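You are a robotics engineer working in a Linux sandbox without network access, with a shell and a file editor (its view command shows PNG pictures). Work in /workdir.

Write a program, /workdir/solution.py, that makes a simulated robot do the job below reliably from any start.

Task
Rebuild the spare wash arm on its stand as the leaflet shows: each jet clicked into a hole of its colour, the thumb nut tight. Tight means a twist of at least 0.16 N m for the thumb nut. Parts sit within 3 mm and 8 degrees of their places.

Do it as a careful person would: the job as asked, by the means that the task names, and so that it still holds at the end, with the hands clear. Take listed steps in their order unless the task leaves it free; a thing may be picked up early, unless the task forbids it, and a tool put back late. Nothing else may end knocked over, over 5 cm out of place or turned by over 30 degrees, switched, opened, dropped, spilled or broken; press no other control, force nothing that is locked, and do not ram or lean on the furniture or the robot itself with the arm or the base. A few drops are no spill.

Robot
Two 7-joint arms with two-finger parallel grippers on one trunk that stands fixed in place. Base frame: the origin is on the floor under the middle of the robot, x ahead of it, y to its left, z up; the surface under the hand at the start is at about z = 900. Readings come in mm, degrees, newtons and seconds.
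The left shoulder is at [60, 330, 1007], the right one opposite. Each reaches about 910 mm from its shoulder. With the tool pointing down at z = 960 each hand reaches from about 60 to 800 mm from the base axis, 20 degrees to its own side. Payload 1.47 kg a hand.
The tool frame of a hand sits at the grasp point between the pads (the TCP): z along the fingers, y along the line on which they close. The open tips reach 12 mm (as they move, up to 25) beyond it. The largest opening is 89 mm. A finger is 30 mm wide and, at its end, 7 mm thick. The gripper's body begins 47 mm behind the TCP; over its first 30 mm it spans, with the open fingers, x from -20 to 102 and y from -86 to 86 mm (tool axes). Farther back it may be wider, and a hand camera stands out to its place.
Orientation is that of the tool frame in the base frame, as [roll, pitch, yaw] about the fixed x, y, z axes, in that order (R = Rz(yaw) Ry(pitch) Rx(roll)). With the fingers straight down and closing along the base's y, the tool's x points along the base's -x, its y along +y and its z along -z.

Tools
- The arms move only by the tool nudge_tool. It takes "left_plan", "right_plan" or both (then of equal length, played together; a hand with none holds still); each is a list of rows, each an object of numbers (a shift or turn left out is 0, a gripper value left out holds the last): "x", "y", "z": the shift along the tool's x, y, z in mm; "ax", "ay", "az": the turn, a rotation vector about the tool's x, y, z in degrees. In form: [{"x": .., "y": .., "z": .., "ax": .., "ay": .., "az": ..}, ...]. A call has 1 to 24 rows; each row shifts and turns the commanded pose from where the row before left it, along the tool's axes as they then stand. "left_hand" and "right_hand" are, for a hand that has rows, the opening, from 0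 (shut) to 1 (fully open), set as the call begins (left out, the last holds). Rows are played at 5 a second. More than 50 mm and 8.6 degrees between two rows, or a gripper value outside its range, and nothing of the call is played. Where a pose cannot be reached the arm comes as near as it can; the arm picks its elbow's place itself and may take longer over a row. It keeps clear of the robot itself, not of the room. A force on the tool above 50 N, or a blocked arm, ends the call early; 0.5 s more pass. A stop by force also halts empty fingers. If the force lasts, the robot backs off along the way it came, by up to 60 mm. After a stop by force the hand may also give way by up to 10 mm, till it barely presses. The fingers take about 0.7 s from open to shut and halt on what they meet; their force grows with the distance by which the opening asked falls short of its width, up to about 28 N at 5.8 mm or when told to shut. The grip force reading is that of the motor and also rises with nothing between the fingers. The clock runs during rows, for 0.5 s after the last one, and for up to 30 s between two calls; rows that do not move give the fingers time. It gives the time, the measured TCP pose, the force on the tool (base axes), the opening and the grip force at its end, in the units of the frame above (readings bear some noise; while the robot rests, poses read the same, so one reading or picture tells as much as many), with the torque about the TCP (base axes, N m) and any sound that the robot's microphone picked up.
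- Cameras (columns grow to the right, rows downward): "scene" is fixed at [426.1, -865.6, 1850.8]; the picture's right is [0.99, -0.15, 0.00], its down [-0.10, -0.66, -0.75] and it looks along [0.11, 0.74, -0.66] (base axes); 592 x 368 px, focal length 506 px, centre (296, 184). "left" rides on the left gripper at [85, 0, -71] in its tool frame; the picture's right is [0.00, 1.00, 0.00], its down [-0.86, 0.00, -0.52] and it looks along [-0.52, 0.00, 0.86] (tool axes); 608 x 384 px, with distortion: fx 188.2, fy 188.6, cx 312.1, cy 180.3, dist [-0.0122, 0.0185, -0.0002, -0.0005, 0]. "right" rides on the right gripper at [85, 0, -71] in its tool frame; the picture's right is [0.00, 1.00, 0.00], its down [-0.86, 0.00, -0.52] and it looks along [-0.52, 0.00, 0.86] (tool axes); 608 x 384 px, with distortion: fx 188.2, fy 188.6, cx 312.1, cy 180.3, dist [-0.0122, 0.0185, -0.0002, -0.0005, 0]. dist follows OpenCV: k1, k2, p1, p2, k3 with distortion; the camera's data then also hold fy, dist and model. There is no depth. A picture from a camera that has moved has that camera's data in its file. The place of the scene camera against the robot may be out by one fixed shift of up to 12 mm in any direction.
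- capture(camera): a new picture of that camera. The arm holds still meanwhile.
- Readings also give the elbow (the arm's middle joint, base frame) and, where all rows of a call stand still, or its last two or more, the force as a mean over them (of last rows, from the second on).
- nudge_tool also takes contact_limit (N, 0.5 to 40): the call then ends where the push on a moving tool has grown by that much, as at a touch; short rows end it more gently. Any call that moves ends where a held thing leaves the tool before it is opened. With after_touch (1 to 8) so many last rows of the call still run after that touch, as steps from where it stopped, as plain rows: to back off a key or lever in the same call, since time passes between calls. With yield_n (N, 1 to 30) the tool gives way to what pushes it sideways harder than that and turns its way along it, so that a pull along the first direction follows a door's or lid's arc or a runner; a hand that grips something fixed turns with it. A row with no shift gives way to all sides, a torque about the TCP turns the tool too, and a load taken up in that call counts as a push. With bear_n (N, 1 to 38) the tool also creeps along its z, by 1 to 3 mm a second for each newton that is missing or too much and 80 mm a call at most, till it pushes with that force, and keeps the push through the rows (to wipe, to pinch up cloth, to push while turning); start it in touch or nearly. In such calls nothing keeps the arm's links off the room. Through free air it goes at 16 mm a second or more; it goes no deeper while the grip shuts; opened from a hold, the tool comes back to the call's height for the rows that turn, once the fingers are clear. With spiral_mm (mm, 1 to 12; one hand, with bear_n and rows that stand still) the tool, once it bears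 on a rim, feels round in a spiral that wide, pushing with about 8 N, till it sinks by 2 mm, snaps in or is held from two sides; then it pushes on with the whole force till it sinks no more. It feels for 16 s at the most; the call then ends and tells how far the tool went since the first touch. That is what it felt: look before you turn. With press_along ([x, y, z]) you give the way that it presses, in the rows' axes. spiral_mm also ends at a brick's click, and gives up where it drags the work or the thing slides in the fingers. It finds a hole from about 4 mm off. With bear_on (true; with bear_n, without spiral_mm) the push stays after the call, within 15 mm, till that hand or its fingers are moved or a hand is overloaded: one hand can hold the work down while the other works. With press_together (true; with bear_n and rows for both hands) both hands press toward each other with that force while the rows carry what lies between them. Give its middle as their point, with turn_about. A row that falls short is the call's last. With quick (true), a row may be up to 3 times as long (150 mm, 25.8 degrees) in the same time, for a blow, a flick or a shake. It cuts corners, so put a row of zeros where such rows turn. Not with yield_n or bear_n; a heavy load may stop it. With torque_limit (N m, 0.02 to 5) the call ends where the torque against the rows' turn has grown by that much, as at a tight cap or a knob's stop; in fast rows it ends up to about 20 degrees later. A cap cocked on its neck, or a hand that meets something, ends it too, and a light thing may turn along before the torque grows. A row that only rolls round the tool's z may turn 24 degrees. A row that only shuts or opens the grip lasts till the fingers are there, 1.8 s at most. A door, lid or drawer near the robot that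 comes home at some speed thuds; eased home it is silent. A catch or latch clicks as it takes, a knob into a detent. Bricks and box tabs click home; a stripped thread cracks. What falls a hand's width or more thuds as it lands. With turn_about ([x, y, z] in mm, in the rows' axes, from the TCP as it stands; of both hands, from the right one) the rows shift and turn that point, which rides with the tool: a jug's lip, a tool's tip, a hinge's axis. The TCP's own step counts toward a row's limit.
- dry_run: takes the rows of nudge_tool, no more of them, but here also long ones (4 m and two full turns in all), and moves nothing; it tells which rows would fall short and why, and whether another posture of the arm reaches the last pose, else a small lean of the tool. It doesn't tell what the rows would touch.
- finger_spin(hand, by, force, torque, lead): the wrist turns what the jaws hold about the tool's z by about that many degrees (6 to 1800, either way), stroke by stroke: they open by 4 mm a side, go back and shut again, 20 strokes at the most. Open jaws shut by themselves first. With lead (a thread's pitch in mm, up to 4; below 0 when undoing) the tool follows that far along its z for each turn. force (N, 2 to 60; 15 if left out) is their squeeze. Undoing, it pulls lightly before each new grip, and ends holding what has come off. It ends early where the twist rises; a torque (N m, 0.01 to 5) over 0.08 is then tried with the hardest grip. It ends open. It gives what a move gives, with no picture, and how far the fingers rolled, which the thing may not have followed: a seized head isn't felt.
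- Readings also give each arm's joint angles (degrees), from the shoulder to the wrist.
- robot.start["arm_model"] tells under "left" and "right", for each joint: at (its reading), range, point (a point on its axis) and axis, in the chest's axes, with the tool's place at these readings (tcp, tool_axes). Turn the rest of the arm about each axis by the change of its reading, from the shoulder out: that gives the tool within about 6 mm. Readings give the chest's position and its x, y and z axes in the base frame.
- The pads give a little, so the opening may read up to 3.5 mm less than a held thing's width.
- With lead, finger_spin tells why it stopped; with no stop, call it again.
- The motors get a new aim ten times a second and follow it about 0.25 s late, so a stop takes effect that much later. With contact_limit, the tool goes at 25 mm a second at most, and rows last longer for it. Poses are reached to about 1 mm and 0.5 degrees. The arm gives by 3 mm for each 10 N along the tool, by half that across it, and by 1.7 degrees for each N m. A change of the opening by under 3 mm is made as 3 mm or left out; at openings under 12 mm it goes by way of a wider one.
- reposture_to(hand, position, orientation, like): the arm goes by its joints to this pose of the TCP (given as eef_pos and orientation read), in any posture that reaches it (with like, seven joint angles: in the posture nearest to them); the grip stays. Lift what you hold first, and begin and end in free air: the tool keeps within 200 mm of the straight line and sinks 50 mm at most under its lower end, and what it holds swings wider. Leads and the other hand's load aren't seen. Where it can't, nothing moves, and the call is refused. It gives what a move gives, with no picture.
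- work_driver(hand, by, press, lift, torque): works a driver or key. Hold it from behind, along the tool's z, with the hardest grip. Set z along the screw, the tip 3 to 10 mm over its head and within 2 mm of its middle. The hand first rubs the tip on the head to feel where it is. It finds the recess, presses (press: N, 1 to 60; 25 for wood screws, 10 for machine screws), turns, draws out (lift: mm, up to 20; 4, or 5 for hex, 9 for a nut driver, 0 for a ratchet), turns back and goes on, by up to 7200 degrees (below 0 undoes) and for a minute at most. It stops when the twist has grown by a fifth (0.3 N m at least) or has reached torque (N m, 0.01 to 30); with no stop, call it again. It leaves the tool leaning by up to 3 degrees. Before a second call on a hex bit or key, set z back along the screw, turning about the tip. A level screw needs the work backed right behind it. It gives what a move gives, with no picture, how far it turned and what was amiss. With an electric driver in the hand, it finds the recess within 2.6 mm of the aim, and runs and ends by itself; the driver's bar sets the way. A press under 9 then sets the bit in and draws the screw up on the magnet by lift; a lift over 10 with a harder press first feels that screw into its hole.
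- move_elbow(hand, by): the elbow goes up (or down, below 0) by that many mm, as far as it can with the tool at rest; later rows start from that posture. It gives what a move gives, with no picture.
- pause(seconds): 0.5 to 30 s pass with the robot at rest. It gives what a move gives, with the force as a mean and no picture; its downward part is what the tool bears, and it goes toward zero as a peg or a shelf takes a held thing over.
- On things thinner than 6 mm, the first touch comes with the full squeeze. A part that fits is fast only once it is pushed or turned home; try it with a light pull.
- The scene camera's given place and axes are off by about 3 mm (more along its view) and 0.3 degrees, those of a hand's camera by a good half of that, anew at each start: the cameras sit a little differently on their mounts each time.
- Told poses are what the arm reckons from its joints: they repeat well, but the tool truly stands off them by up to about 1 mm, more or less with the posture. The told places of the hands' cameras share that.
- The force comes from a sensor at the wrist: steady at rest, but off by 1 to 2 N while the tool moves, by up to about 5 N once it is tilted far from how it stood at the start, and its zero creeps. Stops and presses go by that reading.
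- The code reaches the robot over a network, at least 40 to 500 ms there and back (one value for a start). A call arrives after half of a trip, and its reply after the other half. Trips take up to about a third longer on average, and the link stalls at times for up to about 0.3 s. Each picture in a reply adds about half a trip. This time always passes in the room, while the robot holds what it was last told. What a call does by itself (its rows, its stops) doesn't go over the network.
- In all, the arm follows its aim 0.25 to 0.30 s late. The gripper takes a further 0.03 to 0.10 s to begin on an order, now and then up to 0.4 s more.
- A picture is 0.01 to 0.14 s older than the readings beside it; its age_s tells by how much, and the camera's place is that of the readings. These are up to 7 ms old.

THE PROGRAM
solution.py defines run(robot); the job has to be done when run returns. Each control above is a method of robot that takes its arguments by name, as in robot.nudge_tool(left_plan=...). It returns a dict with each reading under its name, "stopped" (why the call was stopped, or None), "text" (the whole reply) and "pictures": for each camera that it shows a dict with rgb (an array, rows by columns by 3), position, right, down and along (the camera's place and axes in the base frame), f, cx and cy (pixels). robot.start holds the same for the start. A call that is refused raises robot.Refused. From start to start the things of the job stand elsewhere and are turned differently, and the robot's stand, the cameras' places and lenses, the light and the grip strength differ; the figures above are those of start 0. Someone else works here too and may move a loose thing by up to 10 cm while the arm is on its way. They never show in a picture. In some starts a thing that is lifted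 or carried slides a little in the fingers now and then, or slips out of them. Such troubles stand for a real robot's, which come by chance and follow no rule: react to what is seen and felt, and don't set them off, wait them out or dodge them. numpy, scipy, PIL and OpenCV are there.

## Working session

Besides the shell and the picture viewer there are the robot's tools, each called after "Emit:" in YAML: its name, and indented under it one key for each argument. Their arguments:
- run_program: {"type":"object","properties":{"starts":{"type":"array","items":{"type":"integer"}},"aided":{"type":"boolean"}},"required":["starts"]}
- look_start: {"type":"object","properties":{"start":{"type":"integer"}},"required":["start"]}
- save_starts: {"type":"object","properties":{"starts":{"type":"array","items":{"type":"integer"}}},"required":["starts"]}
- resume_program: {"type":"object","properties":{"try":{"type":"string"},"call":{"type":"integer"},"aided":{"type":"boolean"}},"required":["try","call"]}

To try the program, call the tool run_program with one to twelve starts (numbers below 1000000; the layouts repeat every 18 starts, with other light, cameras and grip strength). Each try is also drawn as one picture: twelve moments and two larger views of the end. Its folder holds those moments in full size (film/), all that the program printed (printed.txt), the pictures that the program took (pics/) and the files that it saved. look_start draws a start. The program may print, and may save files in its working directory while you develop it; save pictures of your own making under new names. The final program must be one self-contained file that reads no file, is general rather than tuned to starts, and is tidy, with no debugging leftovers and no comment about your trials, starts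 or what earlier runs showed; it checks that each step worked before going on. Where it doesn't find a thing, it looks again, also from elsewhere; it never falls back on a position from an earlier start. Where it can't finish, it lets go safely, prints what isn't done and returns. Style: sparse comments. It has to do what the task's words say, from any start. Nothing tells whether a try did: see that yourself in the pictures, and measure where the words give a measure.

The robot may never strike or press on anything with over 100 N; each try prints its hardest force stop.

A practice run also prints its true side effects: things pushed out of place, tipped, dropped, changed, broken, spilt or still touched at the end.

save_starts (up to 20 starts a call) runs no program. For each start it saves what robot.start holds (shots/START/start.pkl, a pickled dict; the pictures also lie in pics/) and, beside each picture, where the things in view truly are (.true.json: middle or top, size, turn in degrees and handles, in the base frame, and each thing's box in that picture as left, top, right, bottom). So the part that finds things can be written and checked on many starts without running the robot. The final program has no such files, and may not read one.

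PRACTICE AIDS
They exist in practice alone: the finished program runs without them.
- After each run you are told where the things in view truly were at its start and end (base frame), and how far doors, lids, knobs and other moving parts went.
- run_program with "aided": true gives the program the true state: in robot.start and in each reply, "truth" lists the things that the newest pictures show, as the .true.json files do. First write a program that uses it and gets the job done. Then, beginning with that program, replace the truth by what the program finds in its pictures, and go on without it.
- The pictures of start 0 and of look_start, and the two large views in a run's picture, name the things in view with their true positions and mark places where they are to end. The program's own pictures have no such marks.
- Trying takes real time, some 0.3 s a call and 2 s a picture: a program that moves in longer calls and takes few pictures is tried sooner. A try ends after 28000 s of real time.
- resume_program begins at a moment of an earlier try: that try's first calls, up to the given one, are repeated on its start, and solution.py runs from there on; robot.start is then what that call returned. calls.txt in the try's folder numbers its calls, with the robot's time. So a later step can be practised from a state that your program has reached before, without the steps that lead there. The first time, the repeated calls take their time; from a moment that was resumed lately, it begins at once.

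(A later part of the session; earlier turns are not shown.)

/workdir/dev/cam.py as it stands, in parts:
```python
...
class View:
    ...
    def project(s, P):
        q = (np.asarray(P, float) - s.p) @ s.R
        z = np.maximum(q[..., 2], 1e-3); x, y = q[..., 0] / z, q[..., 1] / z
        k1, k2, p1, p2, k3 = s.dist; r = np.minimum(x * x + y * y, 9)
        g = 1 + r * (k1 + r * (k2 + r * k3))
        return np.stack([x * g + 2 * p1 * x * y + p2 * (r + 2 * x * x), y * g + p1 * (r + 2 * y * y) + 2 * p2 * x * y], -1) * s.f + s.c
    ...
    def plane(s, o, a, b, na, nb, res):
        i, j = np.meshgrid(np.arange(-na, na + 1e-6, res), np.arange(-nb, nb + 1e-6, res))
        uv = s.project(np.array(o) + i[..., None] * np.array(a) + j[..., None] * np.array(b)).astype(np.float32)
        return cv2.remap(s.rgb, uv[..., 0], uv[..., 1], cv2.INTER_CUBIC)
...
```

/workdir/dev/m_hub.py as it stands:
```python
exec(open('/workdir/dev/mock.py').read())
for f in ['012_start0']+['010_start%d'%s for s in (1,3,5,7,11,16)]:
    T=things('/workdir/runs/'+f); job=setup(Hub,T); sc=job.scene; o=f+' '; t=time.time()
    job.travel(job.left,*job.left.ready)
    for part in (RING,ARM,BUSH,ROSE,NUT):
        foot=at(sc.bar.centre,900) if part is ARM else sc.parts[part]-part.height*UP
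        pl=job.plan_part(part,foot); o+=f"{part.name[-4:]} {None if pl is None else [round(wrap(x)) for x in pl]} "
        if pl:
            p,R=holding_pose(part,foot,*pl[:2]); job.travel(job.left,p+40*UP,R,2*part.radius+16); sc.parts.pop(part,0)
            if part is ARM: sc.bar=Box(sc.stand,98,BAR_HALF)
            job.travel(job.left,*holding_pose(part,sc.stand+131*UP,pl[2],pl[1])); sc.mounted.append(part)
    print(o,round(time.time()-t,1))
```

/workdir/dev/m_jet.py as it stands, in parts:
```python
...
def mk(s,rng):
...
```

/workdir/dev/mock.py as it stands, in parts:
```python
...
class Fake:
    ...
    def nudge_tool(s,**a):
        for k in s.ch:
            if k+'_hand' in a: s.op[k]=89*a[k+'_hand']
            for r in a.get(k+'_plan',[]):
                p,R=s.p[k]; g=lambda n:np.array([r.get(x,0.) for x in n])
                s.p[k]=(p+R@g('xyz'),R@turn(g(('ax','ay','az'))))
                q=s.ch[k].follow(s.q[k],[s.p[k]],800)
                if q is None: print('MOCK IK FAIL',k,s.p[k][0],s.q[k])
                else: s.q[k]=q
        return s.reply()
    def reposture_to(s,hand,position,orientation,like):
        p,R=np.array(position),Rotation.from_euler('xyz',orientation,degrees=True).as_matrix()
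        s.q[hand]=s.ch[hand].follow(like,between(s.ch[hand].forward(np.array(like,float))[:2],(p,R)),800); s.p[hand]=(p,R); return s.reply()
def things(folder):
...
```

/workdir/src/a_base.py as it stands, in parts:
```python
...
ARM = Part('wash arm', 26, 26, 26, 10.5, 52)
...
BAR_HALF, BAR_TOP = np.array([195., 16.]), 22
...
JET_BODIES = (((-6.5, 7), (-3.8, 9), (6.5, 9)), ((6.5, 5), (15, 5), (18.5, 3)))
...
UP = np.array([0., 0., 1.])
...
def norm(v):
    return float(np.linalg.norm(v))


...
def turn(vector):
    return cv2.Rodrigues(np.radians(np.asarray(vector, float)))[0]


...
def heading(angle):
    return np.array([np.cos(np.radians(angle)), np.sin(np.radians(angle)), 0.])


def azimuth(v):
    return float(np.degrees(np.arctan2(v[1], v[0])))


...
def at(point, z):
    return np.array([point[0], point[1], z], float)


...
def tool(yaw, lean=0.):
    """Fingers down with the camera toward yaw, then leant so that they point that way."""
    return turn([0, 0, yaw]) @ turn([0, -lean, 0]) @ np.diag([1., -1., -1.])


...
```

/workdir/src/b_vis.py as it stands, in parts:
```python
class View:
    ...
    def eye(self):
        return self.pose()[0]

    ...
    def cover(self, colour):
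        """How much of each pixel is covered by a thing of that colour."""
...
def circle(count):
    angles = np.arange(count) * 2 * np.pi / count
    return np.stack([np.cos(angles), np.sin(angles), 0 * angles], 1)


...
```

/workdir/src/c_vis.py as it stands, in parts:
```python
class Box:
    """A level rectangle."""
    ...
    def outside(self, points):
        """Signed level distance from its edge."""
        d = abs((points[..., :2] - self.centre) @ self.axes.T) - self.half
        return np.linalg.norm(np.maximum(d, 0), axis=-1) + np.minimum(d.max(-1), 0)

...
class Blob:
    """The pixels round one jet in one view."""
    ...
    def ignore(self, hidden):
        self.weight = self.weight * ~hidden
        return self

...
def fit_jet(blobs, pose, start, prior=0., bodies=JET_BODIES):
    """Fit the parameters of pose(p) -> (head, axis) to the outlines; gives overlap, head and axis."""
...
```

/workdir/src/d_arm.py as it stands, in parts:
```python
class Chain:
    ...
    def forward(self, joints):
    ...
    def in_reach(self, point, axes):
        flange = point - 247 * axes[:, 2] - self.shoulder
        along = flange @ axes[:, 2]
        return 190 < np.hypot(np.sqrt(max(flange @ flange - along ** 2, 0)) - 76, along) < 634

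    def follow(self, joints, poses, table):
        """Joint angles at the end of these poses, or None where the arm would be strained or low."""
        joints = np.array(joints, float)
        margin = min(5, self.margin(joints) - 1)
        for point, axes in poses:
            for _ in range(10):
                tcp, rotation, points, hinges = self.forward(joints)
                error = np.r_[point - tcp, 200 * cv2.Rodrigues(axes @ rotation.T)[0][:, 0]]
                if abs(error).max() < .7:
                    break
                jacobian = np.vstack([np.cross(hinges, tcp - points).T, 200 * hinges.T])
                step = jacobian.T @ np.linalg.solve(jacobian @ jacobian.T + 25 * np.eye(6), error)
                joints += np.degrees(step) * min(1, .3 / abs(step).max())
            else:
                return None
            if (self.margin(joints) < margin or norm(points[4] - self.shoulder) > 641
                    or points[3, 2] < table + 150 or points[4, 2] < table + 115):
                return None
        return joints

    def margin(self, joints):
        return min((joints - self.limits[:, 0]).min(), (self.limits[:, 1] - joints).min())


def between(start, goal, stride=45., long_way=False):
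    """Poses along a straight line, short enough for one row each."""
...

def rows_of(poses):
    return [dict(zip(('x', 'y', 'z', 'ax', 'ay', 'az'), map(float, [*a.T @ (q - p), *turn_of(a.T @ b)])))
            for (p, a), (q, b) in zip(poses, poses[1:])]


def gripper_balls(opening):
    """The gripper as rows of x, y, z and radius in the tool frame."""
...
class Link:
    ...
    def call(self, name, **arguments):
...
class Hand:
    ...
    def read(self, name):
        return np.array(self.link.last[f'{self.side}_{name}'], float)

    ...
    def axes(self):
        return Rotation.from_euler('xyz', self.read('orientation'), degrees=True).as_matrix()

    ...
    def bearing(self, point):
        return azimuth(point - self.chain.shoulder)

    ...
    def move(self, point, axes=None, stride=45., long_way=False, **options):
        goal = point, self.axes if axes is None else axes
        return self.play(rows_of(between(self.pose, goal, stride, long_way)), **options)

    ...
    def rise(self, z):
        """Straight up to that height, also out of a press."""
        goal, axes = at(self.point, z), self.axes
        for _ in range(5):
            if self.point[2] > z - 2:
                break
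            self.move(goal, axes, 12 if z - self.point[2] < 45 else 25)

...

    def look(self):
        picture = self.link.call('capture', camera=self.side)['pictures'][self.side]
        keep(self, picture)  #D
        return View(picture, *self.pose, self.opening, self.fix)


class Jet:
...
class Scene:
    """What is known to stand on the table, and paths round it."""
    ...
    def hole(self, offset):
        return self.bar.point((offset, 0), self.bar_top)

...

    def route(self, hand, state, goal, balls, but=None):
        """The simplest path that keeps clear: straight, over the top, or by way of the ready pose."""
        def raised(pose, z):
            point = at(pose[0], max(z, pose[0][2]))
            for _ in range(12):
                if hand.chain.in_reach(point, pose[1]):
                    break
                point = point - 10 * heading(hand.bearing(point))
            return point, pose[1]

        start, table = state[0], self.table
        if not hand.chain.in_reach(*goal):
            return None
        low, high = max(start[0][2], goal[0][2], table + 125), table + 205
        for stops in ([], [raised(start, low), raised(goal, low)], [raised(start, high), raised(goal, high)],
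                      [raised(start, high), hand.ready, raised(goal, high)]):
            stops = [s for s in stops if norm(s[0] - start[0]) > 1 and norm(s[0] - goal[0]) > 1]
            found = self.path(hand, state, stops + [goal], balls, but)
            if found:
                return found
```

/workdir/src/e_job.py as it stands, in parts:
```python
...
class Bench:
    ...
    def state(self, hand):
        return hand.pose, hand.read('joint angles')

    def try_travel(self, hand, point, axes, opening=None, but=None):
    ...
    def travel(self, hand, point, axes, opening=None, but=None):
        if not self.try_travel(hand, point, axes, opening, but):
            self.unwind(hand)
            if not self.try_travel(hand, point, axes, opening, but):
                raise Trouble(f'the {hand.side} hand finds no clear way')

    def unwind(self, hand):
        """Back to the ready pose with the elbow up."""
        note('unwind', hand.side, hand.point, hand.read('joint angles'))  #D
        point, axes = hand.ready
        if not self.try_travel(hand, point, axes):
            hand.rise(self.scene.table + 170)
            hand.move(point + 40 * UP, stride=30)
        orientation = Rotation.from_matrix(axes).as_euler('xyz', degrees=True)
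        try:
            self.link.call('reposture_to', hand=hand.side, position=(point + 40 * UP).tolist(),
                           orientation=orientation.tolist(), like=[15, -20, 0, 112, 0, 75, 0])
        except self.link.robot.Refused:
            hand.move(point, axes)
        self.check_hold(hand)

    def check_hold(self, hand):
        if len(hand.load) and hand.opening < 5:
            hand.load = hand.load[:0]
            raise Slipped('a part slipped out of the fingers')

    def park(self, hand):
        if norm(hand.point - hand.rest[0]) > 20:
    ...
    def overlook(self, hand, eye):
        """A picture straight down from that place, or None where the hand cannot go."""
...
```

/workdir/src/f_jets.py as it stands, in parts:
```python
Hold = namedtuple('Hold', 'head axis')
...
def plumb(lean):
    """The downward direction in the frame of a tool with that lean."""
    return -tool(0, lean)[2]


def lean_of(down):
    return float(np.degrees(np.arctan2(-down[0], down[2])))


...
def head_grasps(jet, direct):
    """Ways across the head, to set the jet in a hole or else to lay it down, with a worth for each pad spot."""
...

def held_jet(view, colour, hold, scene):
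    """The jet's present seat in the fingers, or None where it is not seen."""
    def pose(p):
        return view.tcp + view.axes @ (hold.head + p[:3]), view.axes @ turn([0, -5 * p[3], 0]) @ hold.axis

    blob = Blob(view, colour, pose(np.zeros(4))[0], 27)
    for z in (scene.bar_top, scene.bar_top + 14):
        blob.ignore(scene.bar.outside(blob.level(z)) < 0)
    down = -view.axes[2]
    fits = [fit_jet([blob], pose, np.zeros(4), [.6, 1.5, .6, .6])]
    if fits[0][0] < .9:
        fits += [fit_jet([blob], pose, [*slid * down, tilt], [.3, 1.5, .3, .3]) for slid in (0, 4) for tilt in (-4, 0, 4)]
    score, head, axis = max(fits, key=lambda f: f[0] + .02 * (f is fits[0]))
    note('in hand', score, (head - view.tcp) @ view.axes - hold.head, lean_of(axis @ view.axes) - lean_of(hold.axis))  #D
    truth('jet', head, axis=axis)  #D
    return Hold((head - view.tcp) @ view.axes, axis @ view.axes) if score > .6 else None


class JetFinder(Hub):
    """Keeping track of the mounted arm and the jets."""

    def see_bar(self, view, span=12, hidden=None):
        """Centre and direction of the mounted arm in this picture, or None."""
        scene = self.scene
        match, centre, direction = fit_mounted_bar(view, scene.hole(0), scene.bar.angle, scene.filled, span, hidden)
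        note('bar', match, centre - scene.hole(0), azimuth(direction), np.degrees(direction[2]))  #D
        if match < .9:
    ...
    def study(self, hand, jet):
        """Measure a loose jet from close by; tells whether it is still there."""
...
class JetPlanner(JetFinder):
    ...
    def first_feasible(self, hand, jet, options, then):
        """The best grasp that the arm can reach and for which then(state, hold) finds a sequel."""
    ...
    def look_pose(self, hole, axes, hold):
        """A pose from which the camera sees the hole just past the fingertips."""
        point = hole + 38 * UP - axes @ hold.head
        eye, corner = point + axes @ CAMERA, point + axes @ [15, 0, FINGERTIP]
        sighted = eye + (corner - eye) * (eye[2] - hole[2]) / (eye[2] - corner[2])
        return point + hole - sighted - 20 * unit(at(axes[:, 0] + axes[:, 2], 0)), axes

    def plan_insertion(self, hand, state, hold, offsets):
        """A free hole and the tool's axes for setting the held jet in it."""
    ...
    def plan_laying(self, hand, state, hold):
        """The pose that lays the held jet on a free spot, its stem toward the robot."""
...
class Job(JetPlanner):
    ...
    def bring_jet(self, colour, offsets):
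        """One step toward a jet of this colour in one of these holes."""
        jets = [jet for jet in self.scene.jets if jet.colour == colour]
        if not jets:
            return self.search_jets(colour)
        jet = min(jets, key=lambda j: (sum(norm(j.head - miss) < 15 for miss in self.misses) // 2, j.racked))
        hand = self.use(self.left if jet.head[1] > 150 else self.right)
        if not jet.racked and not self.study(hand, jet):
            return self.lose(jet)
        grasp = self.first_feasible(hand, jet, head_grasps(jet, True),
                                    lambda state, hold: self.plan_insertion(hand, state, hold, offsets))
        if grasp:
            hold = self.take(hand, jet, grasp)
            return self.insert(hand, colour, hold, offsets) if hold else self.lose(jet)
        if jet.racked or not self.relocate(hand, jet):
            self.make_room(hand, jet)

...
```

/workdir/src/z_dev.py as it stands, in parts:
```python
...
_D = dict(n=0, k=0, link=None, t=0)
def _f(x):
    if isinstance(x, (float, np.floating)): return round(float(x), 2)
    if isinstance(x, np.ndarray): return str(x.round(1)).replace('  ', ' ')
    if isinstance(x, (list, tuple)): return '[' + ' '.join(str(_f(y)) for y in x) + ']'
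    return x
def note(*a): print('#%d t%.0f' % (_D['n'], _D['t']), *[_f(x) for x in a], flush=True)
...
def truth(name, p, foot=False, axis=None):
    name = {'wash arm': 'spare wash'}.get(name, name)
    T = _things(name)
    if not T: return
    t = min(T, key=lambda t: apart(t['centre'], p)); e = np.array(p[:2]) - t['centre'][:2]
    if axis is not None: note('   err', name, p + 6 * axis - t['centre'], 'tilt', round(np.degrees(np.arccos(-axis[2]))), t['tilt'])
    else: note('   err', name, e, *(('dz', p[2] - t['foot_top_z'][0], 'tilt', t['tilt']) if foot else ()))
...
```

View /workdir/v/a.png

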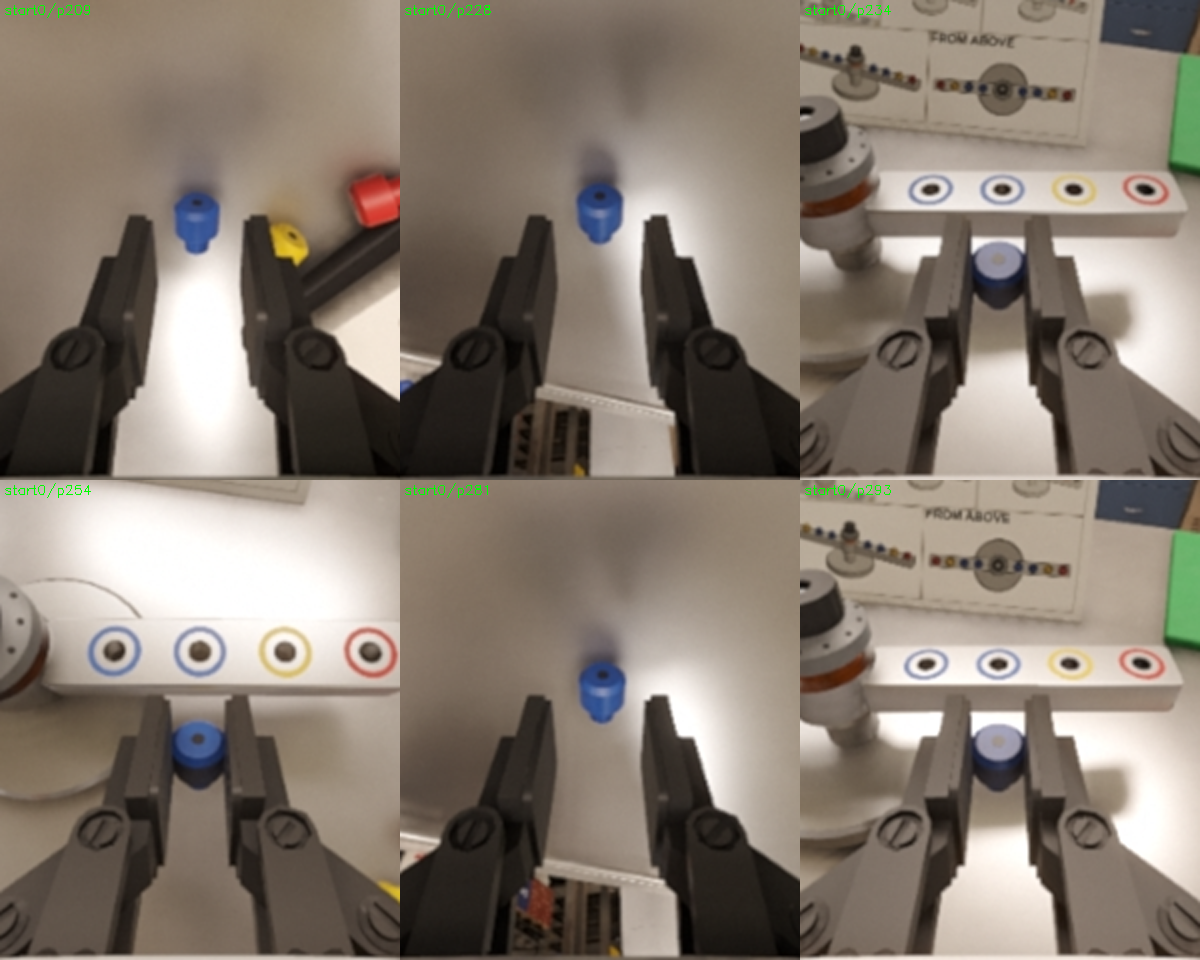

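```bash
cd /workdir; cat > dev/pv.py <<'E'
exec(open('/workdir/dev/mock.py').read())
def load(f):
    d=pickle.load(open(f,'rb')); r=d['read']; s=d['side']
    v=View(d['pic'],np.array(r[s+'_eef_pos'],float),Rotation.from_euler('xyz',r[s+'_orientation'],degrees=True).as_matrix(),r[s+'_opening'],d['fix']); v.read=r
    return v
def tjet(v,p):
    return min([t for t in v.read['truth'] if 'spray' in t['name']],key=lambda t:norm(np.array(t['centre'])-p))
def tile(I,cols,out='/workdir/v/a.png'):
    I=[np.dstack([a]*3) if a.ndim==2 else a for a in I]
    while len(I)%cols: I.append(0*I[0])
    cv2.imwrite(out,np.clip(np.vstack([np.hstack(I[i:i+cols]) for i in range(0,len(I),cols)]),0,255).astype(np.uint8)[...,::-1])
E
cat > /tmp/a.py <<'E'
exec(open('/workdir/dev/pv.py').read())
I=[];C=[]
for n in (209,234,254,293):
    v=load(f'/workdir/runs/014_start0/p{n}.pkl'); h=v.tcp+v.axes@[-5,0,20.2]
    if n==209: h=np.array([589.6,-85.3,909])
    u=np.rint(v.project(h)).astype(int); sl=np.s_[u[1]-24:u[1]+26,u[0]-25:u[0]+25]
    z=lambda a:cv2.resize(a,None,fx=6,fy=6,interpolation=cv2.INTER_NEAREST)
    a=z(v.rgb[sl]); c=z(255*v.cover('blue')[sl]); c=np.dstack([c]*3).copy()
    ax=v.axes@plumb(80 if n!=209 else 90)
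    e=np.linalg.svd(ax[None])[2][1:]
    for s,r in JET_BODIES[0]+JET_BODIES[1]+((-6.5,1.8),):
        P=(v.project(h+s*ax+r*circle(40)[:,:2]@e)-[u[0]-25,u[1]-24]+.5)*6
        cv2.polylines(c,[P.astype(np.int32)],True,(255,0,0),1)
    I.append(a);C.append(c)
    print(n,v.rgb[u[1]-16:u[1]+22:2,u[0]].astype(int).tolist())
tile(I+C,4)
E
python3 /tmp/a.py
```

```text
209 [[94, 95, 107], [80, 83, 98], [61, 70, 109], [44, 62, 120], [38, 53, 95], [40, 56, 102], [45, 68, 132], [58, 86, 156], [76, 107, 182], [68, 100, 176], [50, 85, 163], [50, 85, 166], [52, 87, 169], [53, 88, 169], [55, 90, 171], [49, 81, 160], [49, 78, 150], [106, 125, 172], [200, 214, 230]]
234 [[160, 165, 176], [190, 202, 229], [136, 145, 182], [135, 146, 184], [135, 142, 168], [135, 137, 145], [133, 135, 145], [131, 136, 161], [136, 145, 179], [135, 144, 178], [127, 137, 170], [40, 46, 76], [35, 42, 72], [36, 38, 55], [38, 37, 45], [38, 37, 45], [40, 38, 45], [41, 38, 46], [64, 61, 65]]
254 [[118, 121, 142], [82, 106, 165], [65, 100, 174], [68, 98, 165], [58, 67, 99], [61, 59, 67], [58, 65, 95], [68, 92, 155], [65, 94, 160], [68, 97, 163], [41, 65, 127], [29, 50, 110], [35, 48, 93], [35, 36, 51], [37, 36, 44], [36, 36, 44], [37, 37, 48], [40, 41, 57], [102, 101, 110]]
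293 [[234, 234, 234], [172, 184, 219], [152, 164, 206], [153, 163, 201], [148, 152, 171], [149, 150, 158], [146, 148, 165], [148, 156, 190], [148, 157, 195], [148, 158, 196], [86, 94, 128], [44, 52, 87], [46, 52, 80], [43, 44, 58], [43, 43, 55], [44, 43, 56], [44, 44, 56], [43, 41, 50], [106, 103, 106]]
```

View /workdir/v/a.png

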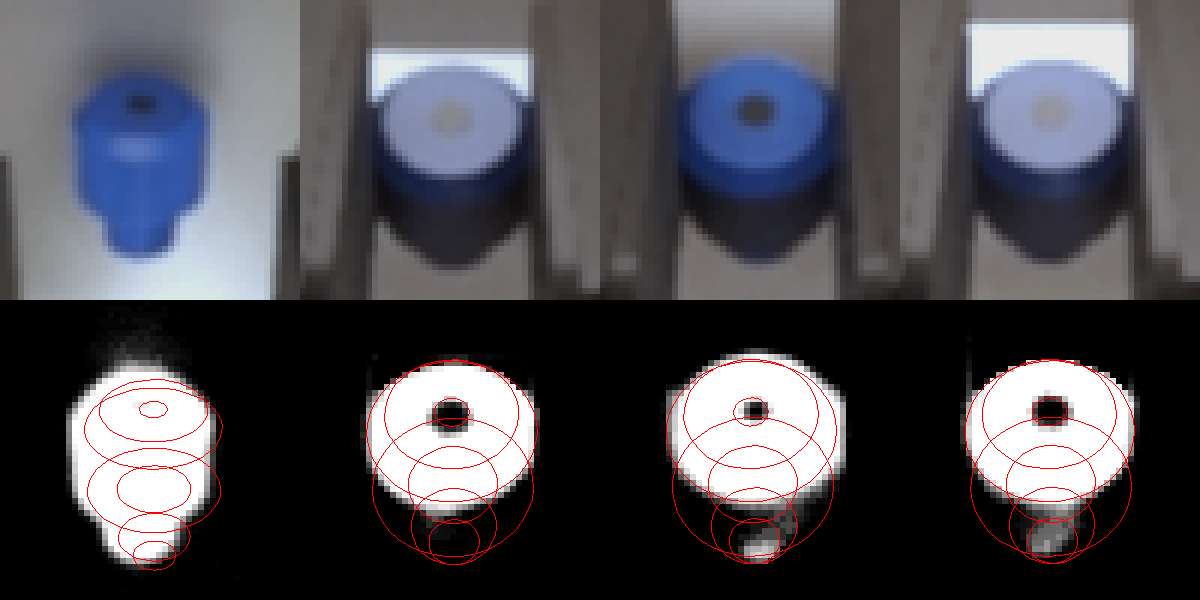

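```bash
cd /workdir; python3 - <<'E'
p='src/f_jets.py'; s=open(p).read()
def rep(a,b,n=1):
    global s
    assert s.count(a)>=1,a
    s=s.replace(a,b)
def between_(a,b): return s[s.index(a):s.index(b)]
rep(between_("def held_jet(","class JetFinder"),'''def held_blob(view, colour, head, scene):
    """The pixels of a held jet; between the fingers its side is often too dark to show colour."""
    blob = Blob(view, colour, head, 27)
    slot = abs((blob.eye + blob.rays * norm(head - blob.eye) - view.tcp) @ view.axes[:, 1]) < 7
    level = view.rgb.max(2)[blob.where]
    backdrop = np.percentile(level[slot & (blob.cover < .2)], 60)
    cap = cv2.morphologyEx(view.cover(colour), cv2.MORPH_CLOSE, np.ones((9, 9), np.uint8))[blob.where]
    dark = np.clip((.8 - level / backdrop) / .35, 0, 1) * (cap < blob.cover + .3)
    blob.weight = blob.weight * np.where(dark > blob.cover + .2, .6 * slot, 1)
    blob.cover = np.maximum(blob.cover, dark)
    for z in (scene.bar_top - BAR_TOP, scene.bar_top, scene.bar_top + 14):
        blob.ignore(scene.bar.outside(blob.level(z)) < 0)
    return blob


def held_jet(view, colour, hold, scene):
    """The jet's present seat in the fingers, or None where it is not seen."""
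    def pose(p):
        return view.tcp + view.axes @ (hold.head + p[:3]), view.axes @ turn([0, -5 * p[3], 0]) @ hold.axis

    blobs, down = [held_blob(view, colour, pose(np.zeros(4))[0], scene)], -view.axes[2]
    fits = [fit_jet(blobs, pose, np.zeros(4), [1., 1.5, 1., 1.5])]
    if fits[0][0] < .88:
        fits += [fit_jet(blobs, pose, [*slid * down, tilt], [.5, 1.5, .5, .5]) for slid in (0, 4) for tilt in (-4, 0, 4)]
    score, head, axis = max(fits, key=lambda f: f[0] + .04 * (f is fits[0]))
    note('in hand', score, (head - view.tcp) @ view.axes - hold.head, lean_of(axis @ view.axes) - lean_of(hold.axis))  #D
    truth('jet', head, axis=axis)  #D
    return Hold((head - view.tcp) @ view.axes, axis @ view.axes) if score > .6 else None


''')
open(p,'w').write(s)
E
cat > /tmp/a.py <<'E'
exec(open('/workdir/dev/pv.py').read())
sc=Scene(900.); sc.mounted=[ARM]; sc.stand=np.array([640,107,900.]); sc.bar=Box(sc.stand,111,BAR_HALF)
I=[]
class L: pass
for n in (234,243,254,266,293,300,312,324):
    v=load(f'/workdir/runs/014_start0/p{n}.pkl'); _D['link']=L(); _D['link'].last=v.read; _D['n']=n
    hold=Hold(np.array([-5,0,19.8]),plumb(80))
    held_jet(v,'blue',hold,sc)
    if n in (234,254): 
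        for d,t in (([3,0,0],0),([0,0,3],0),([0,0,0],15),([2,0,-2],-15)): 
            print(d,t,end=' -> '); held_jet(v,'blue',Hold(hold.head+d,plumb(80+t)),sc)
    h=v.tcp+v.axes@hold.head; b=held_blob(v,'blue',h,sc); a=np.zeros(v.rgb.shape); a[b.where]=np.c_[b.cover,b.cover,b.weight]*255
    u=np.rint(v.project(h)).astype(int); I.append(cv2.resize(a[u[1]-45:u[1]+45,u[0]-45:u[0]+45],None,fx=3,fy=3,interpolation=0))
tile(I,4)
for n in (205,207,209,228,281): 
    d=pickle.load(open(f'/workdir/runs/014_start0/p{n}.pkl','rb')); print(n,d['pic'].get('age_s'))
E
python3 /tmp/a.py; sed -n 205,212p runs/014_start0/calls.txt
```

```text
#234 t0 in hand 0.9 [ 0. -0.1 -0. ] -0.51
#234 t0    err jet [-0.1 -0.5 1.6] tilt 1 0
[3, 0, 0] 0 -> #234 t0 in hand 0.9 [-1.5 -0. -1.3] -0.71
#234 t0    err jet [-1. -0.9 3.3] tilt 1 0
[0, 0, 3] 0 -> #234 t0 in hand 0.9 [-1.2 -0.1 -1.7] -0.46
#234 t0    err jet [ 0.9 -0.1 0.1] tilt 0 0
[0, 0, 0] 15 -> #234 t0 in hand 0.9 [ 0.1 -0.1 -0.1] -16.58
#234 t0    err jet [-0.1 -0.5 1.7] tilt 2 0
[2, 0, -2] -15 -> #234 t0 in hand 0.87 [-0.1 -0. -0.1] 3.03
#234 t0    err jet [-0.6 -0.7 3.9] tilt 12 0
#243 t0 in hand 0.91 [0.8 0.1 0.8] -0.41
#243 t0    err jet [0.3 0.5 1.2] tilt 30 30
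#254 t0 in hand 0.91 [0.5 0.5 0.5] -0.45
#254 t0    err jet [0.7 0.5 0.8] tilt 32 32
[3, 0, 0] 0 -> #254 t0 in hand 0.9 [-1.  0.5 -0.8] -0.52
#254 t0    err jet [0.8 0.5 2.8] tilt 32 32
[0, 0, 3] 0 -> #254 t0 in hand 0.91 [-1.  0.5 -0.9] -0.59
#254 t0    err jet [ 0.9 0.5 -1.4] tilt 32 32
[0, 0, 0] 15 -> #254 t0 in hand 0.91 [-1.9 0.4 3. ] -15.03
#254 t0    err jet [ 0.9 0.6 -2.6] tilt 32 32
[2, 0, -2] -15 -> #254 t0 in hand 0.88 [0.2 0.5 0.3] 1.35
#254 t0    err jet [1.4 0.7 3. ] tilt 19 32
#266 t0 in hand 0.9 [0.6 0. 0.6] -0.4
#266 t0    err jet [ 1. -0.  1.5] tilt 32 32
#293 t0 in hand 0.87 [0.3 0.1 0.2] -0.51
#293 t0    err jet [-0.7 -0.5 1.9] tilt 1 1
#300 t0 in hand 0.89 [-0.4 0.4 -0.1] -0.54
#300 t0    err jet [0.2 0.5 1.8] tilt 24 25
#312 t0 in hand 0.91 [-0.1 0.2 0.3] 0.04
#312 t0    err jet [0.8 0.7 0.8] tilt 32 32
#324 t0 in hand 0.9 [0. 0.6 0.5] -0.1
#324 t0    err jet [ 0.6 -0.3 1.9] tilt 31 31
205 0.119
207 0.117
209 0.118
228 0.112
281 0.112
205 362.6 s capture
206 364.2 s nudge_tool
207 364.2 s capture
208 366.7 s nudge_tool
209 366.7 s capture
210 368.0 s nudge_tool
211 368.8 s nudge_tool
212 369.5 s nudge_tool
```

```bash
cd /workdir; python3 - <<'E'
p='src/d_arm.py'; s=open(p).read()
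s=s.replace("""    def look(self):
        picture""","""    def look(self):
        self.link.call('pause', seconds=.5)
        picture""")
open(p,'w').write(s)
E
cat > /tmp/a.py <<'E'
__name__='x'
exec(open('/workdir/dev/m_jet.py').read())
job=mk(0,np.random.default_rng(0)); h=job.right; sc=job.scene
job.unwind(h)
for t in (30,48,60,80):
  for head in ([-10,0,21],[-8,0,25]):
    print(t,head,_f(job.plan_laying(h,job.state(h),Hold(np.array(head,float),plumb(t)))))
print(h.chain.limits)
E
python3 /tmp/a.py | tr '\n' ' ' | sed 's/ \([0-9][0-9] \[\)/\n\1/g' | cut -c1-150
```

```text
#5 t0 unwind right [ 430. -220. 1120.] [ 18.4 -29.5 -1.2 123.9 -1.3 70.6  2.6]
30 [-10, 0, 21] [[436.6 -80.4 930.2] [[ 0.8 0.5 -0.4]  [ 0.4 -0.9 -0.2]  [-0.5 0. -0.9]]]
30 [-8, 0, 25] [[436.8 -80.3 930.2] [[ 0.8 0.5 -0.4]  [ 0.4 -0.9 -0.2]  [-0.5 0. -0.9]]]
48 [-10, 0, 21] [[436.6 -80.4 930.2] [[ 0.8 0.5 -0.4]  [ 0.4 -0.9 -0.2]  [-0.5 0. -0.9]]]
48 [-8, 0, 25] [[436.8 -80.3 930.2] [[ 0.8 0.5 -0.4]  [ 0.4 -0.9 -0.2]  [-0.5 0. -0.9]]]
60 [-10, 0, 21] [[436.6 -80.4 930.2] [[ 0.8 0.5 -0.4]  [ 0.4 -0.9 -0.2]  [-0.5 0. -0.9]]]
60 [-8, 0, 25] [[436.8 -80.3 930.2] [[ 0.8 0.5 -0.4]  [ 0.4 -0.9 -0.2]  [-0.5 0. -0.9]]]
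80 [-10, 0, 21] [[431.7 -83.3 928.9] [[ 0.9 0.5 -0.2]  [ 0.5 -0.9 -0.1]  [-0.2 0. -1. ]]]
80 [-8, 0, 25] [[430.6 -83.9 933.2] [[ 0.9 0.5 -0.2]  [ 0.5 -0.9 -0.1]  [-0.2 0. -1. ]]] [[-175.  175.]  [-116.  118.]  [-175.  175.]  [  -3.  181.]  
```

```bash
cd /workdir; tail -6 runs/014_start0/calls.txt; python3 - <<'E'
import pickle,glob,numpy as np
for f in sorted(glob.glob('/workdir/runs/014_start0/p*.pkl')):
    r=pickle.load(open(f,'rb'))['read']; print(f[-8:-4],np.round(r['right_eef_pos']),np.round(r['right_joint angles']),np.round(r['right_elbow']))
E
```

```text
327 528.9 s nudge_tool
328 530.4 s nudge_tool
329 531.5 s nudge_tool
330 535.4 s nudge_tool
331 538.5 s nudge_tool
332 540.1 s nudge_tool
p199 [ 544.  105. 1086.] [ 48.  18.   0.  84. -27.  60.  59.] [ 152. -225. 1270.]
p201 [ 483.  -28. 1094.] [ 44. -10.  -1. 116. -26.  53.  55.] [  62. -330. 1305.]
p203 [ 494. -240. 1096.] [ 40. -31. -21. 134. -28.  49.  33.] [ -12. -416. 1283.]
p205 [624. -85. 975.] [ 43.  11. -18. 113. -20.  29.  41.] [ 149. -269. 1284.]
p207 [483. -85. 974.] [ 48. -11. -13. 136. -37.  34.  62.] [  65. -343. 1304.]
p209 [594. -81. 960.] [ 41.  25. -21.  86.   9.  70. -18.] [ 199. -233. 1252.]
p224 [454. -90. 974.] [ 39. -16.  -3. 142. -35.  34.  62.] [  37. -352. 1303.]
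p226 [313. -90. 975.] [ 48. -39.   8. 157. -29.  46.  72.] [ -40. -432. 1268.]
p228 [424. -82. 958.] [ 52.   3. -19. 113.   2.  74.   2.] [ 114. -288. 1297.]
p234 [ 580.  -18. 1022.] [  34.    2.   -1.  128. -157.   32.  162.] [ 113. -295. 1298.]
p243 [ 616.   -5. 1032.] [  7.   9.  22. 116. -52.   9.  54.] [ 152. -300. 1289.]
p254 [ 618.   -3. 1034.] [  6.   9.  23. 115. -46.  12.  48.] [ 153. -299. 1288.]
p266 [ 618.   -3. 1036.] [  7.   9.  22. 115. -46.  12.  48.] [ 152. -299. 1288.]
p277 [454. -90. 974.] [  1. -20.  34. 143. -14.  29.  47.] [   0. -301. 1297.]
p279 [313. -92. 974.] [ 21. -46.  34. 158.   0.  41.  50.] [-120. -368. 1241.]
p281 [419. -81. 958.] [ 16.   2.  18. 114.   1.  74.   8.] [ 115. -297. 1298.]
p293 [ 578.  -19. 1019.] [-77. -70.  88. 138. -18. -53.  80.] [  51.  -51. 1111.]
p300 [ 611.   -5. 1030.] [-91. -51.  87. 103. -86. -43. 124.] [ 117. -107. 1195.]
p312 [ 617.   -2. 1034.] [-101.  -55.   88.   87.  -97.  -54.  141.] [ 156. -105. 1177.]
p324 [ 615.   -4. 1035.] [-99. -56.  86.  89. -96. -53. 140.] [ 149. -101. 1175.]
```

View /workdir/runs/014_start0/film.png

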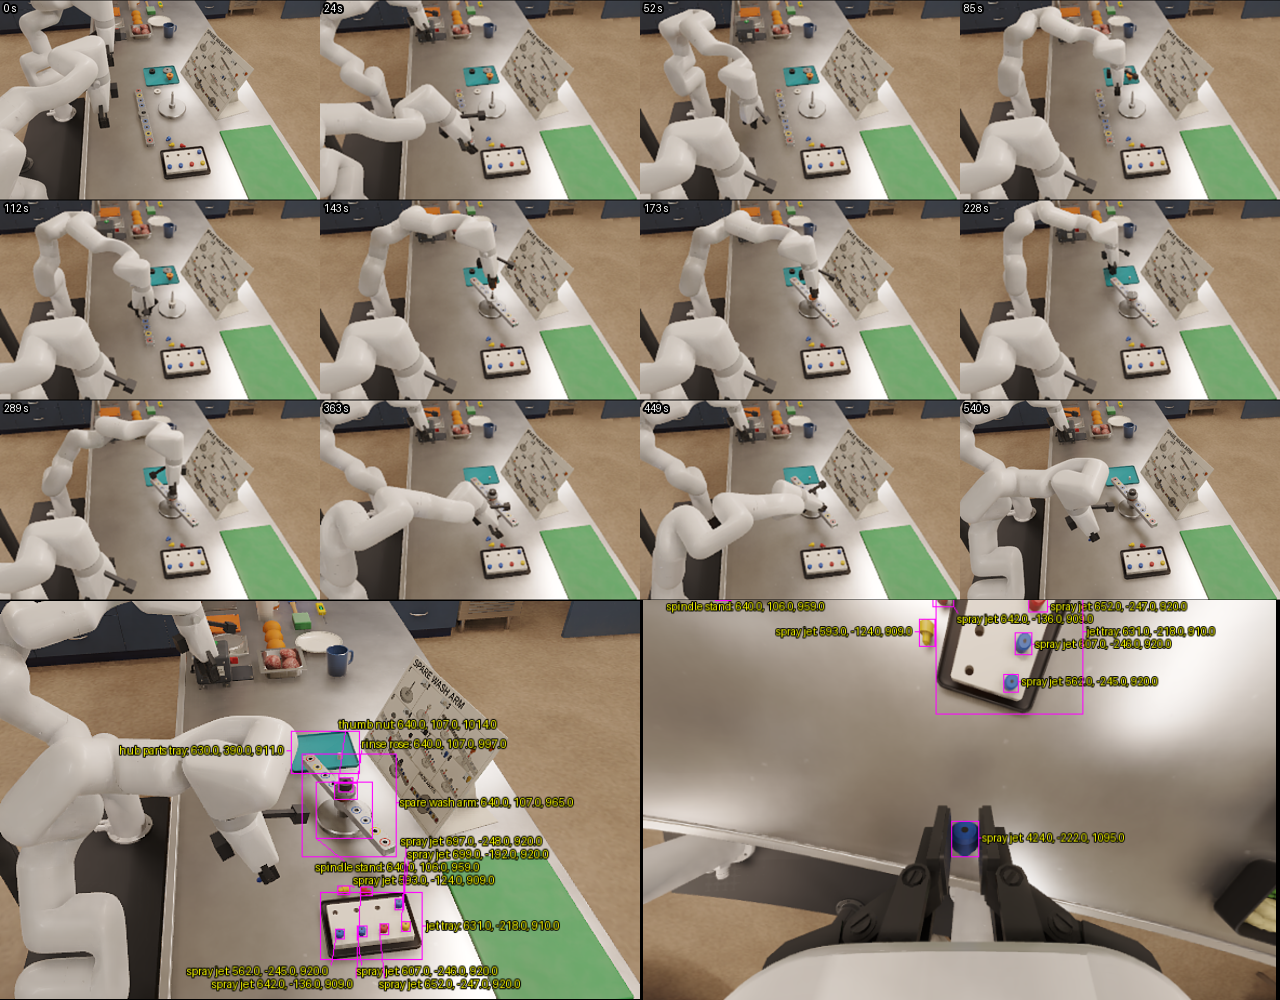

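```bash
cd /workdir; python3 - <<'E'
p='src/d_arm.py'; s=open(p).read()
def rep(a,b,n=1):
    global s
    assert s.count(a)>=1,a
    s=s.replace(a,b)
def between_(a,b): return s[s.index(a):s.index(b)]
rep(between_("    def follow(","    def margin("),'''    def solve(self, joints, point, axes):
        for _ in range(10):
            tcp, rotation, points, hinges = self.forward(joints)
            error = np.r_[point - tcp, 200 * cv2.Rodrigues(axes @ rotation.T)[0][:, 0]]
            if abs(error).max() < .7:
                return joints, points
            jacobian = np.vstack([np.cross(hinges, tcp - points).T, 200 * hinges.T])
            step = jacobian.T @ np.linalg.solve(jacobian @ jacobian.T + 25 * np.eye(6), error)
            joints = joints + np.degrees(step) * min(1, .3 / abs(step).max())
        return None, None

    def follow(self, joints, poses, table):
        """Joint angles at the end of these poses, or None where the arm would be strained, whipped or low."""
        margin, twist = min(5, self.margin(joints) - 1), max(105, abs(joints[4]) + 5)
        for pose in poses:
            before, (joints, points) = joints, self.solve(joints, *pose)
            if (joints is None or self.margin(joints) < margin or abs(joints[4]) > twist
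                    or abs(joints - before)[:6].max() > 20 or norm(points[4] - self.shoulder) > 641
                    or points[3, 2] < table + 150 or points[4, 2] < table + 115):
                return None
        return joints

''')
rep(between_("    def route(","            stops = [s for s in stops"),'''    def route(self, hand, state, goal, balls, but=None):
        """The simplest path that keeps clear: straight, over the top, or by way of the ready pose."""
        def raised(pose, z):
            point = at(pose[0], max(z, pose[0][2]))
            for _ in range(12):
                if hand.chain.in_reach(point, pose[1]):
                    break
                point = point - 10 * heading(hand.bearing(point))
            return point, pose[1]

        def planar(pose, bearing, z):
            """The wrist straightens safely only while the tool pitches in the arm's own plane."""
            distance, lean = (570, 85) if is_level(pose) else (450, 15)
            return at(hand.chain.shoulder + distance * heading(bearing), z), tool(bearing, lean)

        start, table = state[0], self.table
        if not hand.chain.in_reach(*goal):
            return None
        heights = max(start[0][2], goal[0][2], table + 125), table + 205
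        options = [[]] + [[raised(start, z), raised(goal, z)] for z in heights]
        if is_level(start) != is_level(goal):
            bearings = hand.bearing((goal if is_level(start) else start)[0]), hand.bearing(hand.ready[0])
            options = [[raised(start, z), planar(start, b, z), planar(goal, b, z), raised(goal, heights[0])]
                       for z in heights for b in bearings] + options
        for stops in options + [[raised(start, heights[1]), hand.ready, raised(goal, heights[1])]]:
''')
rep("def rows_of(poses):",'''def is_level(pose):
    return pose[1][2, 2] > -.42


def rows_of(poses):''')
open(p,'w').write(s)
p='src/e_job.py'; s=open(p).read()
rep(between_("    def unwind(","    def check_hold("),'''    def unwind(self, hand):
        """Back to the ready pose with the elbow up."""
        note('unwind', hand.side, hand.point, hand.read('joint angles'))  #D
        point, axes = hand.ready
        if not self.try_travel(hand, point, axes):
            hand.rise(self.scene.table + 190)
            hand.move(point, stride=30)
        orientation = Rotation.from_matrix(axes).as_euler('xyz', degrees=True).tolist()
        for _ in range(2):
            try:
                self.link.call('reposture_to', hand=hand.side, position=point.tolist(), orientation=orientation,
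                               like=[-16 * hand.out, -30, 0, 124, 0, 70, 0])
                break
            except self.link.robot.Refused as e:
                note('REFUSED', e)  #D
                hand.move(point, axes)
                self.link.call('move_elbow', hand=hand.side, by=200)
        note('unwound', hand.read('joint angles'))  #D
        self.check_hold(hand)

''')
open(p,'w').write(s)
p='src/f_jets.py'; s=open(p).read()
rep("""        if not jet.racked and not self.study(hand, jet):
""","""        if abs(hand.read('joint angles')[2]) > 25:
            self.unwind(hand)
        if not jet.racked and not self.study(hand, jet):
""")
open(p,'w').write(s)
p='dev/mock.py'; s=open(p).read()
rep("q=s.ch[k].follow(s.q[k],[s.p[k]],800)","q=s.ch[k].solve(s.q[k],*s.p[k])[0]")
rep("s.q[hand]=s.ch[hand].follow(like,between(s.ch[hand].forward(np.array(like,float))[:2],(p,R)),800)","s.q[hand]=s.ch[hand].solve(np.array(like,float),p,R)[0]")
open(p,'w').write(s)
E
cat > dev/m_ins.py <<'E'
__name__='x'
exec(open('/workdir/dev/m_jet.py').read())
note=lambda *a: print('      !',*[_f(x) for x in a]) if a[0] in('unwind','travel fell short') else None
rng=np.random.default_rng(int(sys.argv[1]))
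for s in map(int,sys.argv[2:]):
    job=mk(s,rng); sc=job.scene; h=job.right; print('layout',s,'bar',sc.bar.angle, _f(h.read('joint angles')))
    sc.jets=[j for j in sc.jets if j.racked]
    for off in (-55,-175,55,175):
        jet=Jet('blue',np.array([430,rng.uniform(-300,-60),909.]),heading(rng.uniform(110,290))); sc.jets.append(jet)
        g=job.first_feasible(h,jet,head_grasps(jet,True),lambda st,hold: job.plan_insertion(h,st,hold,[off]))
        sc.jets.remove(jet)
        if not g: print('  ',off,'NONE',_f(jet.head),round(azimuth(jet.axis))); continue
        job.travel(h,g.point+30*UP,g.axes,28); q0=h.read('joint angles'); hold=Hold((jet.head-g.point)@g.axes,jet.axis@g.axes)
        o,yaw=job.plan_insertion(h,job.state(h),hold,[off]); lp=job.look_pose(sc.hole(o),tool(yaw,lean_of(hold.axis)),hold)
        legs=sc.route(h,job.state(h),lp,gripper_balls(18))[0]
        job.travel(h,*lp); q1=h.read('joint angles'); 
        job.overlook(h,np.array([500,-150,1080.])) if 0 else job.travel(h,np.array([560,-250,960.]),tool(0,30))
        print('  ',off,round(lean_of(hold.axis)),q0.round(),q1.round(),[round(l[0][0][2]) for l in legs],h.read('joint angles').round())
E
python3 dev/m_ins.py 0 0 3 11 15 | cut -c1-200; python3 dev/m_hub.py | cut -c1-200
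```

```text
layout 0 bar 114 [ 18.4 -29.5 -1.2 123.9 -1.3 70.6  2.6]
   -55 75 [ 32.  -7.  -0. 126. -15.  68. -60.] [  15.   27.   -9.   96.   88.   73. -120.] [1022] [ 15.  -8.  -6. 139. -16.  20.  23.]
   -175 80 [ 20.  -7.   5. 127.  12.  60.  89.] [ 117.  -68.  -83.  122.   65.   -6. -133.] [1105, 1120, 1105, 1020] [ 20.  -8. -10. 139. -17.  20.  24.]
   55 80 [ 26.  -5.   1. 125.  11.  61.  85.] [ 50.  29.  19.  98. -99.  75. 124.] [1020] [ 24.  -8. -15. 139. -19.  21.  25.]
   175 80 [ 31.  -4.  -8. 122.   9.  67.  58.] [  56.   30.   16.   95. -104.   66.  123.] [1020] [ 31.  -9. -21. 139. -21.  21.  27.]
layout 3 bar 120 [ 18.4 -29.5 -1.2 123.9 -1.3 70.6  2.6]
      ! unwind right [ 597.4 -149.8 1020.4] [110.8 -77.4 -80. 142.9 28.5 -29.6 -99.4]
   -55 80 [ 35. -14.  -9. 133. -14.  63. -77.] [111. -77. -80. 143.  29. -30. -99.] [1020] [  6.  -8.   4. 139. -13.  20.  20.]
   -175 80 [ 22.   7.  17. 109.  -5.  74. -14.] [  -6.   20.  -10.  109.   94.   74. -128.] [1020] [-10.  -9.  20. 139.  -7.  19.  16.]
      ! unwind right [ 524.  -6.6 1022.5] [-58.9 -62.4 81.7 144.4 -24.3 -35.2 80.6]
   55 75 [  2.   3.  29. 113.  -7.  78. -20.] [-59. -62.  82. 144. -24. -35.  81.] [1022] [  6.  -8.   4. 139. -13.  20.  20.]
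   175 80 [  7. -10.   5. 128.  10.  67.  54.] [-45. -49.  95. 121. -60.  26. 122.] [1020] [  3.  -8.   6. 139. -12.  20.  20.]
layout 11 bar 102 [ 18.4 -29.5 -1.2 123.9 -1.3 70.6  2.6]
   -55 80 [ 22.  -6.  -3. 124.  -4.  72. -17.] [  99.  -75.  -76.  152.   36.  -14. -104.] [1105, 1120, 1105, 1020] [  2.  -8.   8. 139. -11.  20.  19.]
   -175 80 [  7.  -6.   8. 124.   3.  72.  13.] [  8.   7.  46. 129. -89.  84. 133.] [1020] [  8.  -8.   1. 139. -13.  20.  21.]
   55 80 [ 17.   0.  12. 117.   9.  68.  54.] [ 42.  22.  33. 110. -91.  92. 129.] [1020] [ 20.  -8. -11. 139. -18.  20.  24.]
   175 80 [ 23.  -8.  -3. 127.  10.  64.  70.] [-43. -52.  90. 121. -76.  13. 135.] [1105, 1120, 1105, 1020] [ 10.  -8.  -0. 139. -14.  20.  21.]
layout 15 bar 108 [ 18.4 -29.5 -1.2 123.9 -1.3 70.6  2.6]
   -55 80 [ 17.  -1.   9. 119.   9.  68.  51.] [-62. -70.  84. 121. -59.  -8. 127.] [1105, 1120, 1105, 1020] [  4.  -8.   5. 139. -12.  20.  20.]
   -175 80 [  6.  -8.  -0. 126.   1.  72.   3.] [-66. -57.  89. 121. -63.  10. 126.] [1105, 1120, 1105, 1020] [ -3.  -8.  12. 139. -10.  20.  18.]
   55 80 [ -5. -12.  10. 131.  11.  67.  54.] [-61. -69.  93. 124.  -7. -21.  77.] [1105, 1105, 1020] [ -1.  -8.  11. 139. -10.  20.  18.]
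   175 80 [  5.  -4.  15. 122.   7.  71.  33.] [-69. -64. 109.  84. -33.  32. 100.] [1105, 1120, 1105, 1020] [ -5.  -8.  15. 139.  -9.  20.  17.]
012_start0 ring [-9, 0, -21]  arm [-87, 0, 98] bush [2, 10, -21] rose [39, 10, -21]  nut [11, 0, -21]  0.4
010_start1 ring [-3, 0, -24]  arm [-97, 0, 98] bush [8, 0, -24] rose [30, 10, -24]  nut [18, 0, -24]  0.4
010_start3 ring [-40, 20, -32]  arm [-84, 20, -82] bush [-7, 20, -32] rose [-30, 20, -32]  nut [-1, 20, -32]  0.4
010_start5 ring [-17, 0, -29]  arm [-97, 0, 98] bush [-3, 0, -29] rose [34, 10, -29]  nut [5, 0, -29]  0.4
010_start7 ring [-19, 0, -29]  arm [-90, 0, 98] bush [-3, 0, -29] rose [35, 10, -29]  nut [8, 0, -29]  0.4
010_start11 ring [-17, 0, -33]  arm [-93, 0, 98] bush [-1, 0, -33] rose [-39, 10, -33]  nut [6, 0, -33]  0.4
010_start16 ring [-89, 0, -28]  arm [-10, 0, 98] bush [3, 0, -28] rose [41, 10, -28]  nut [13, 0, -28]  0.4
```

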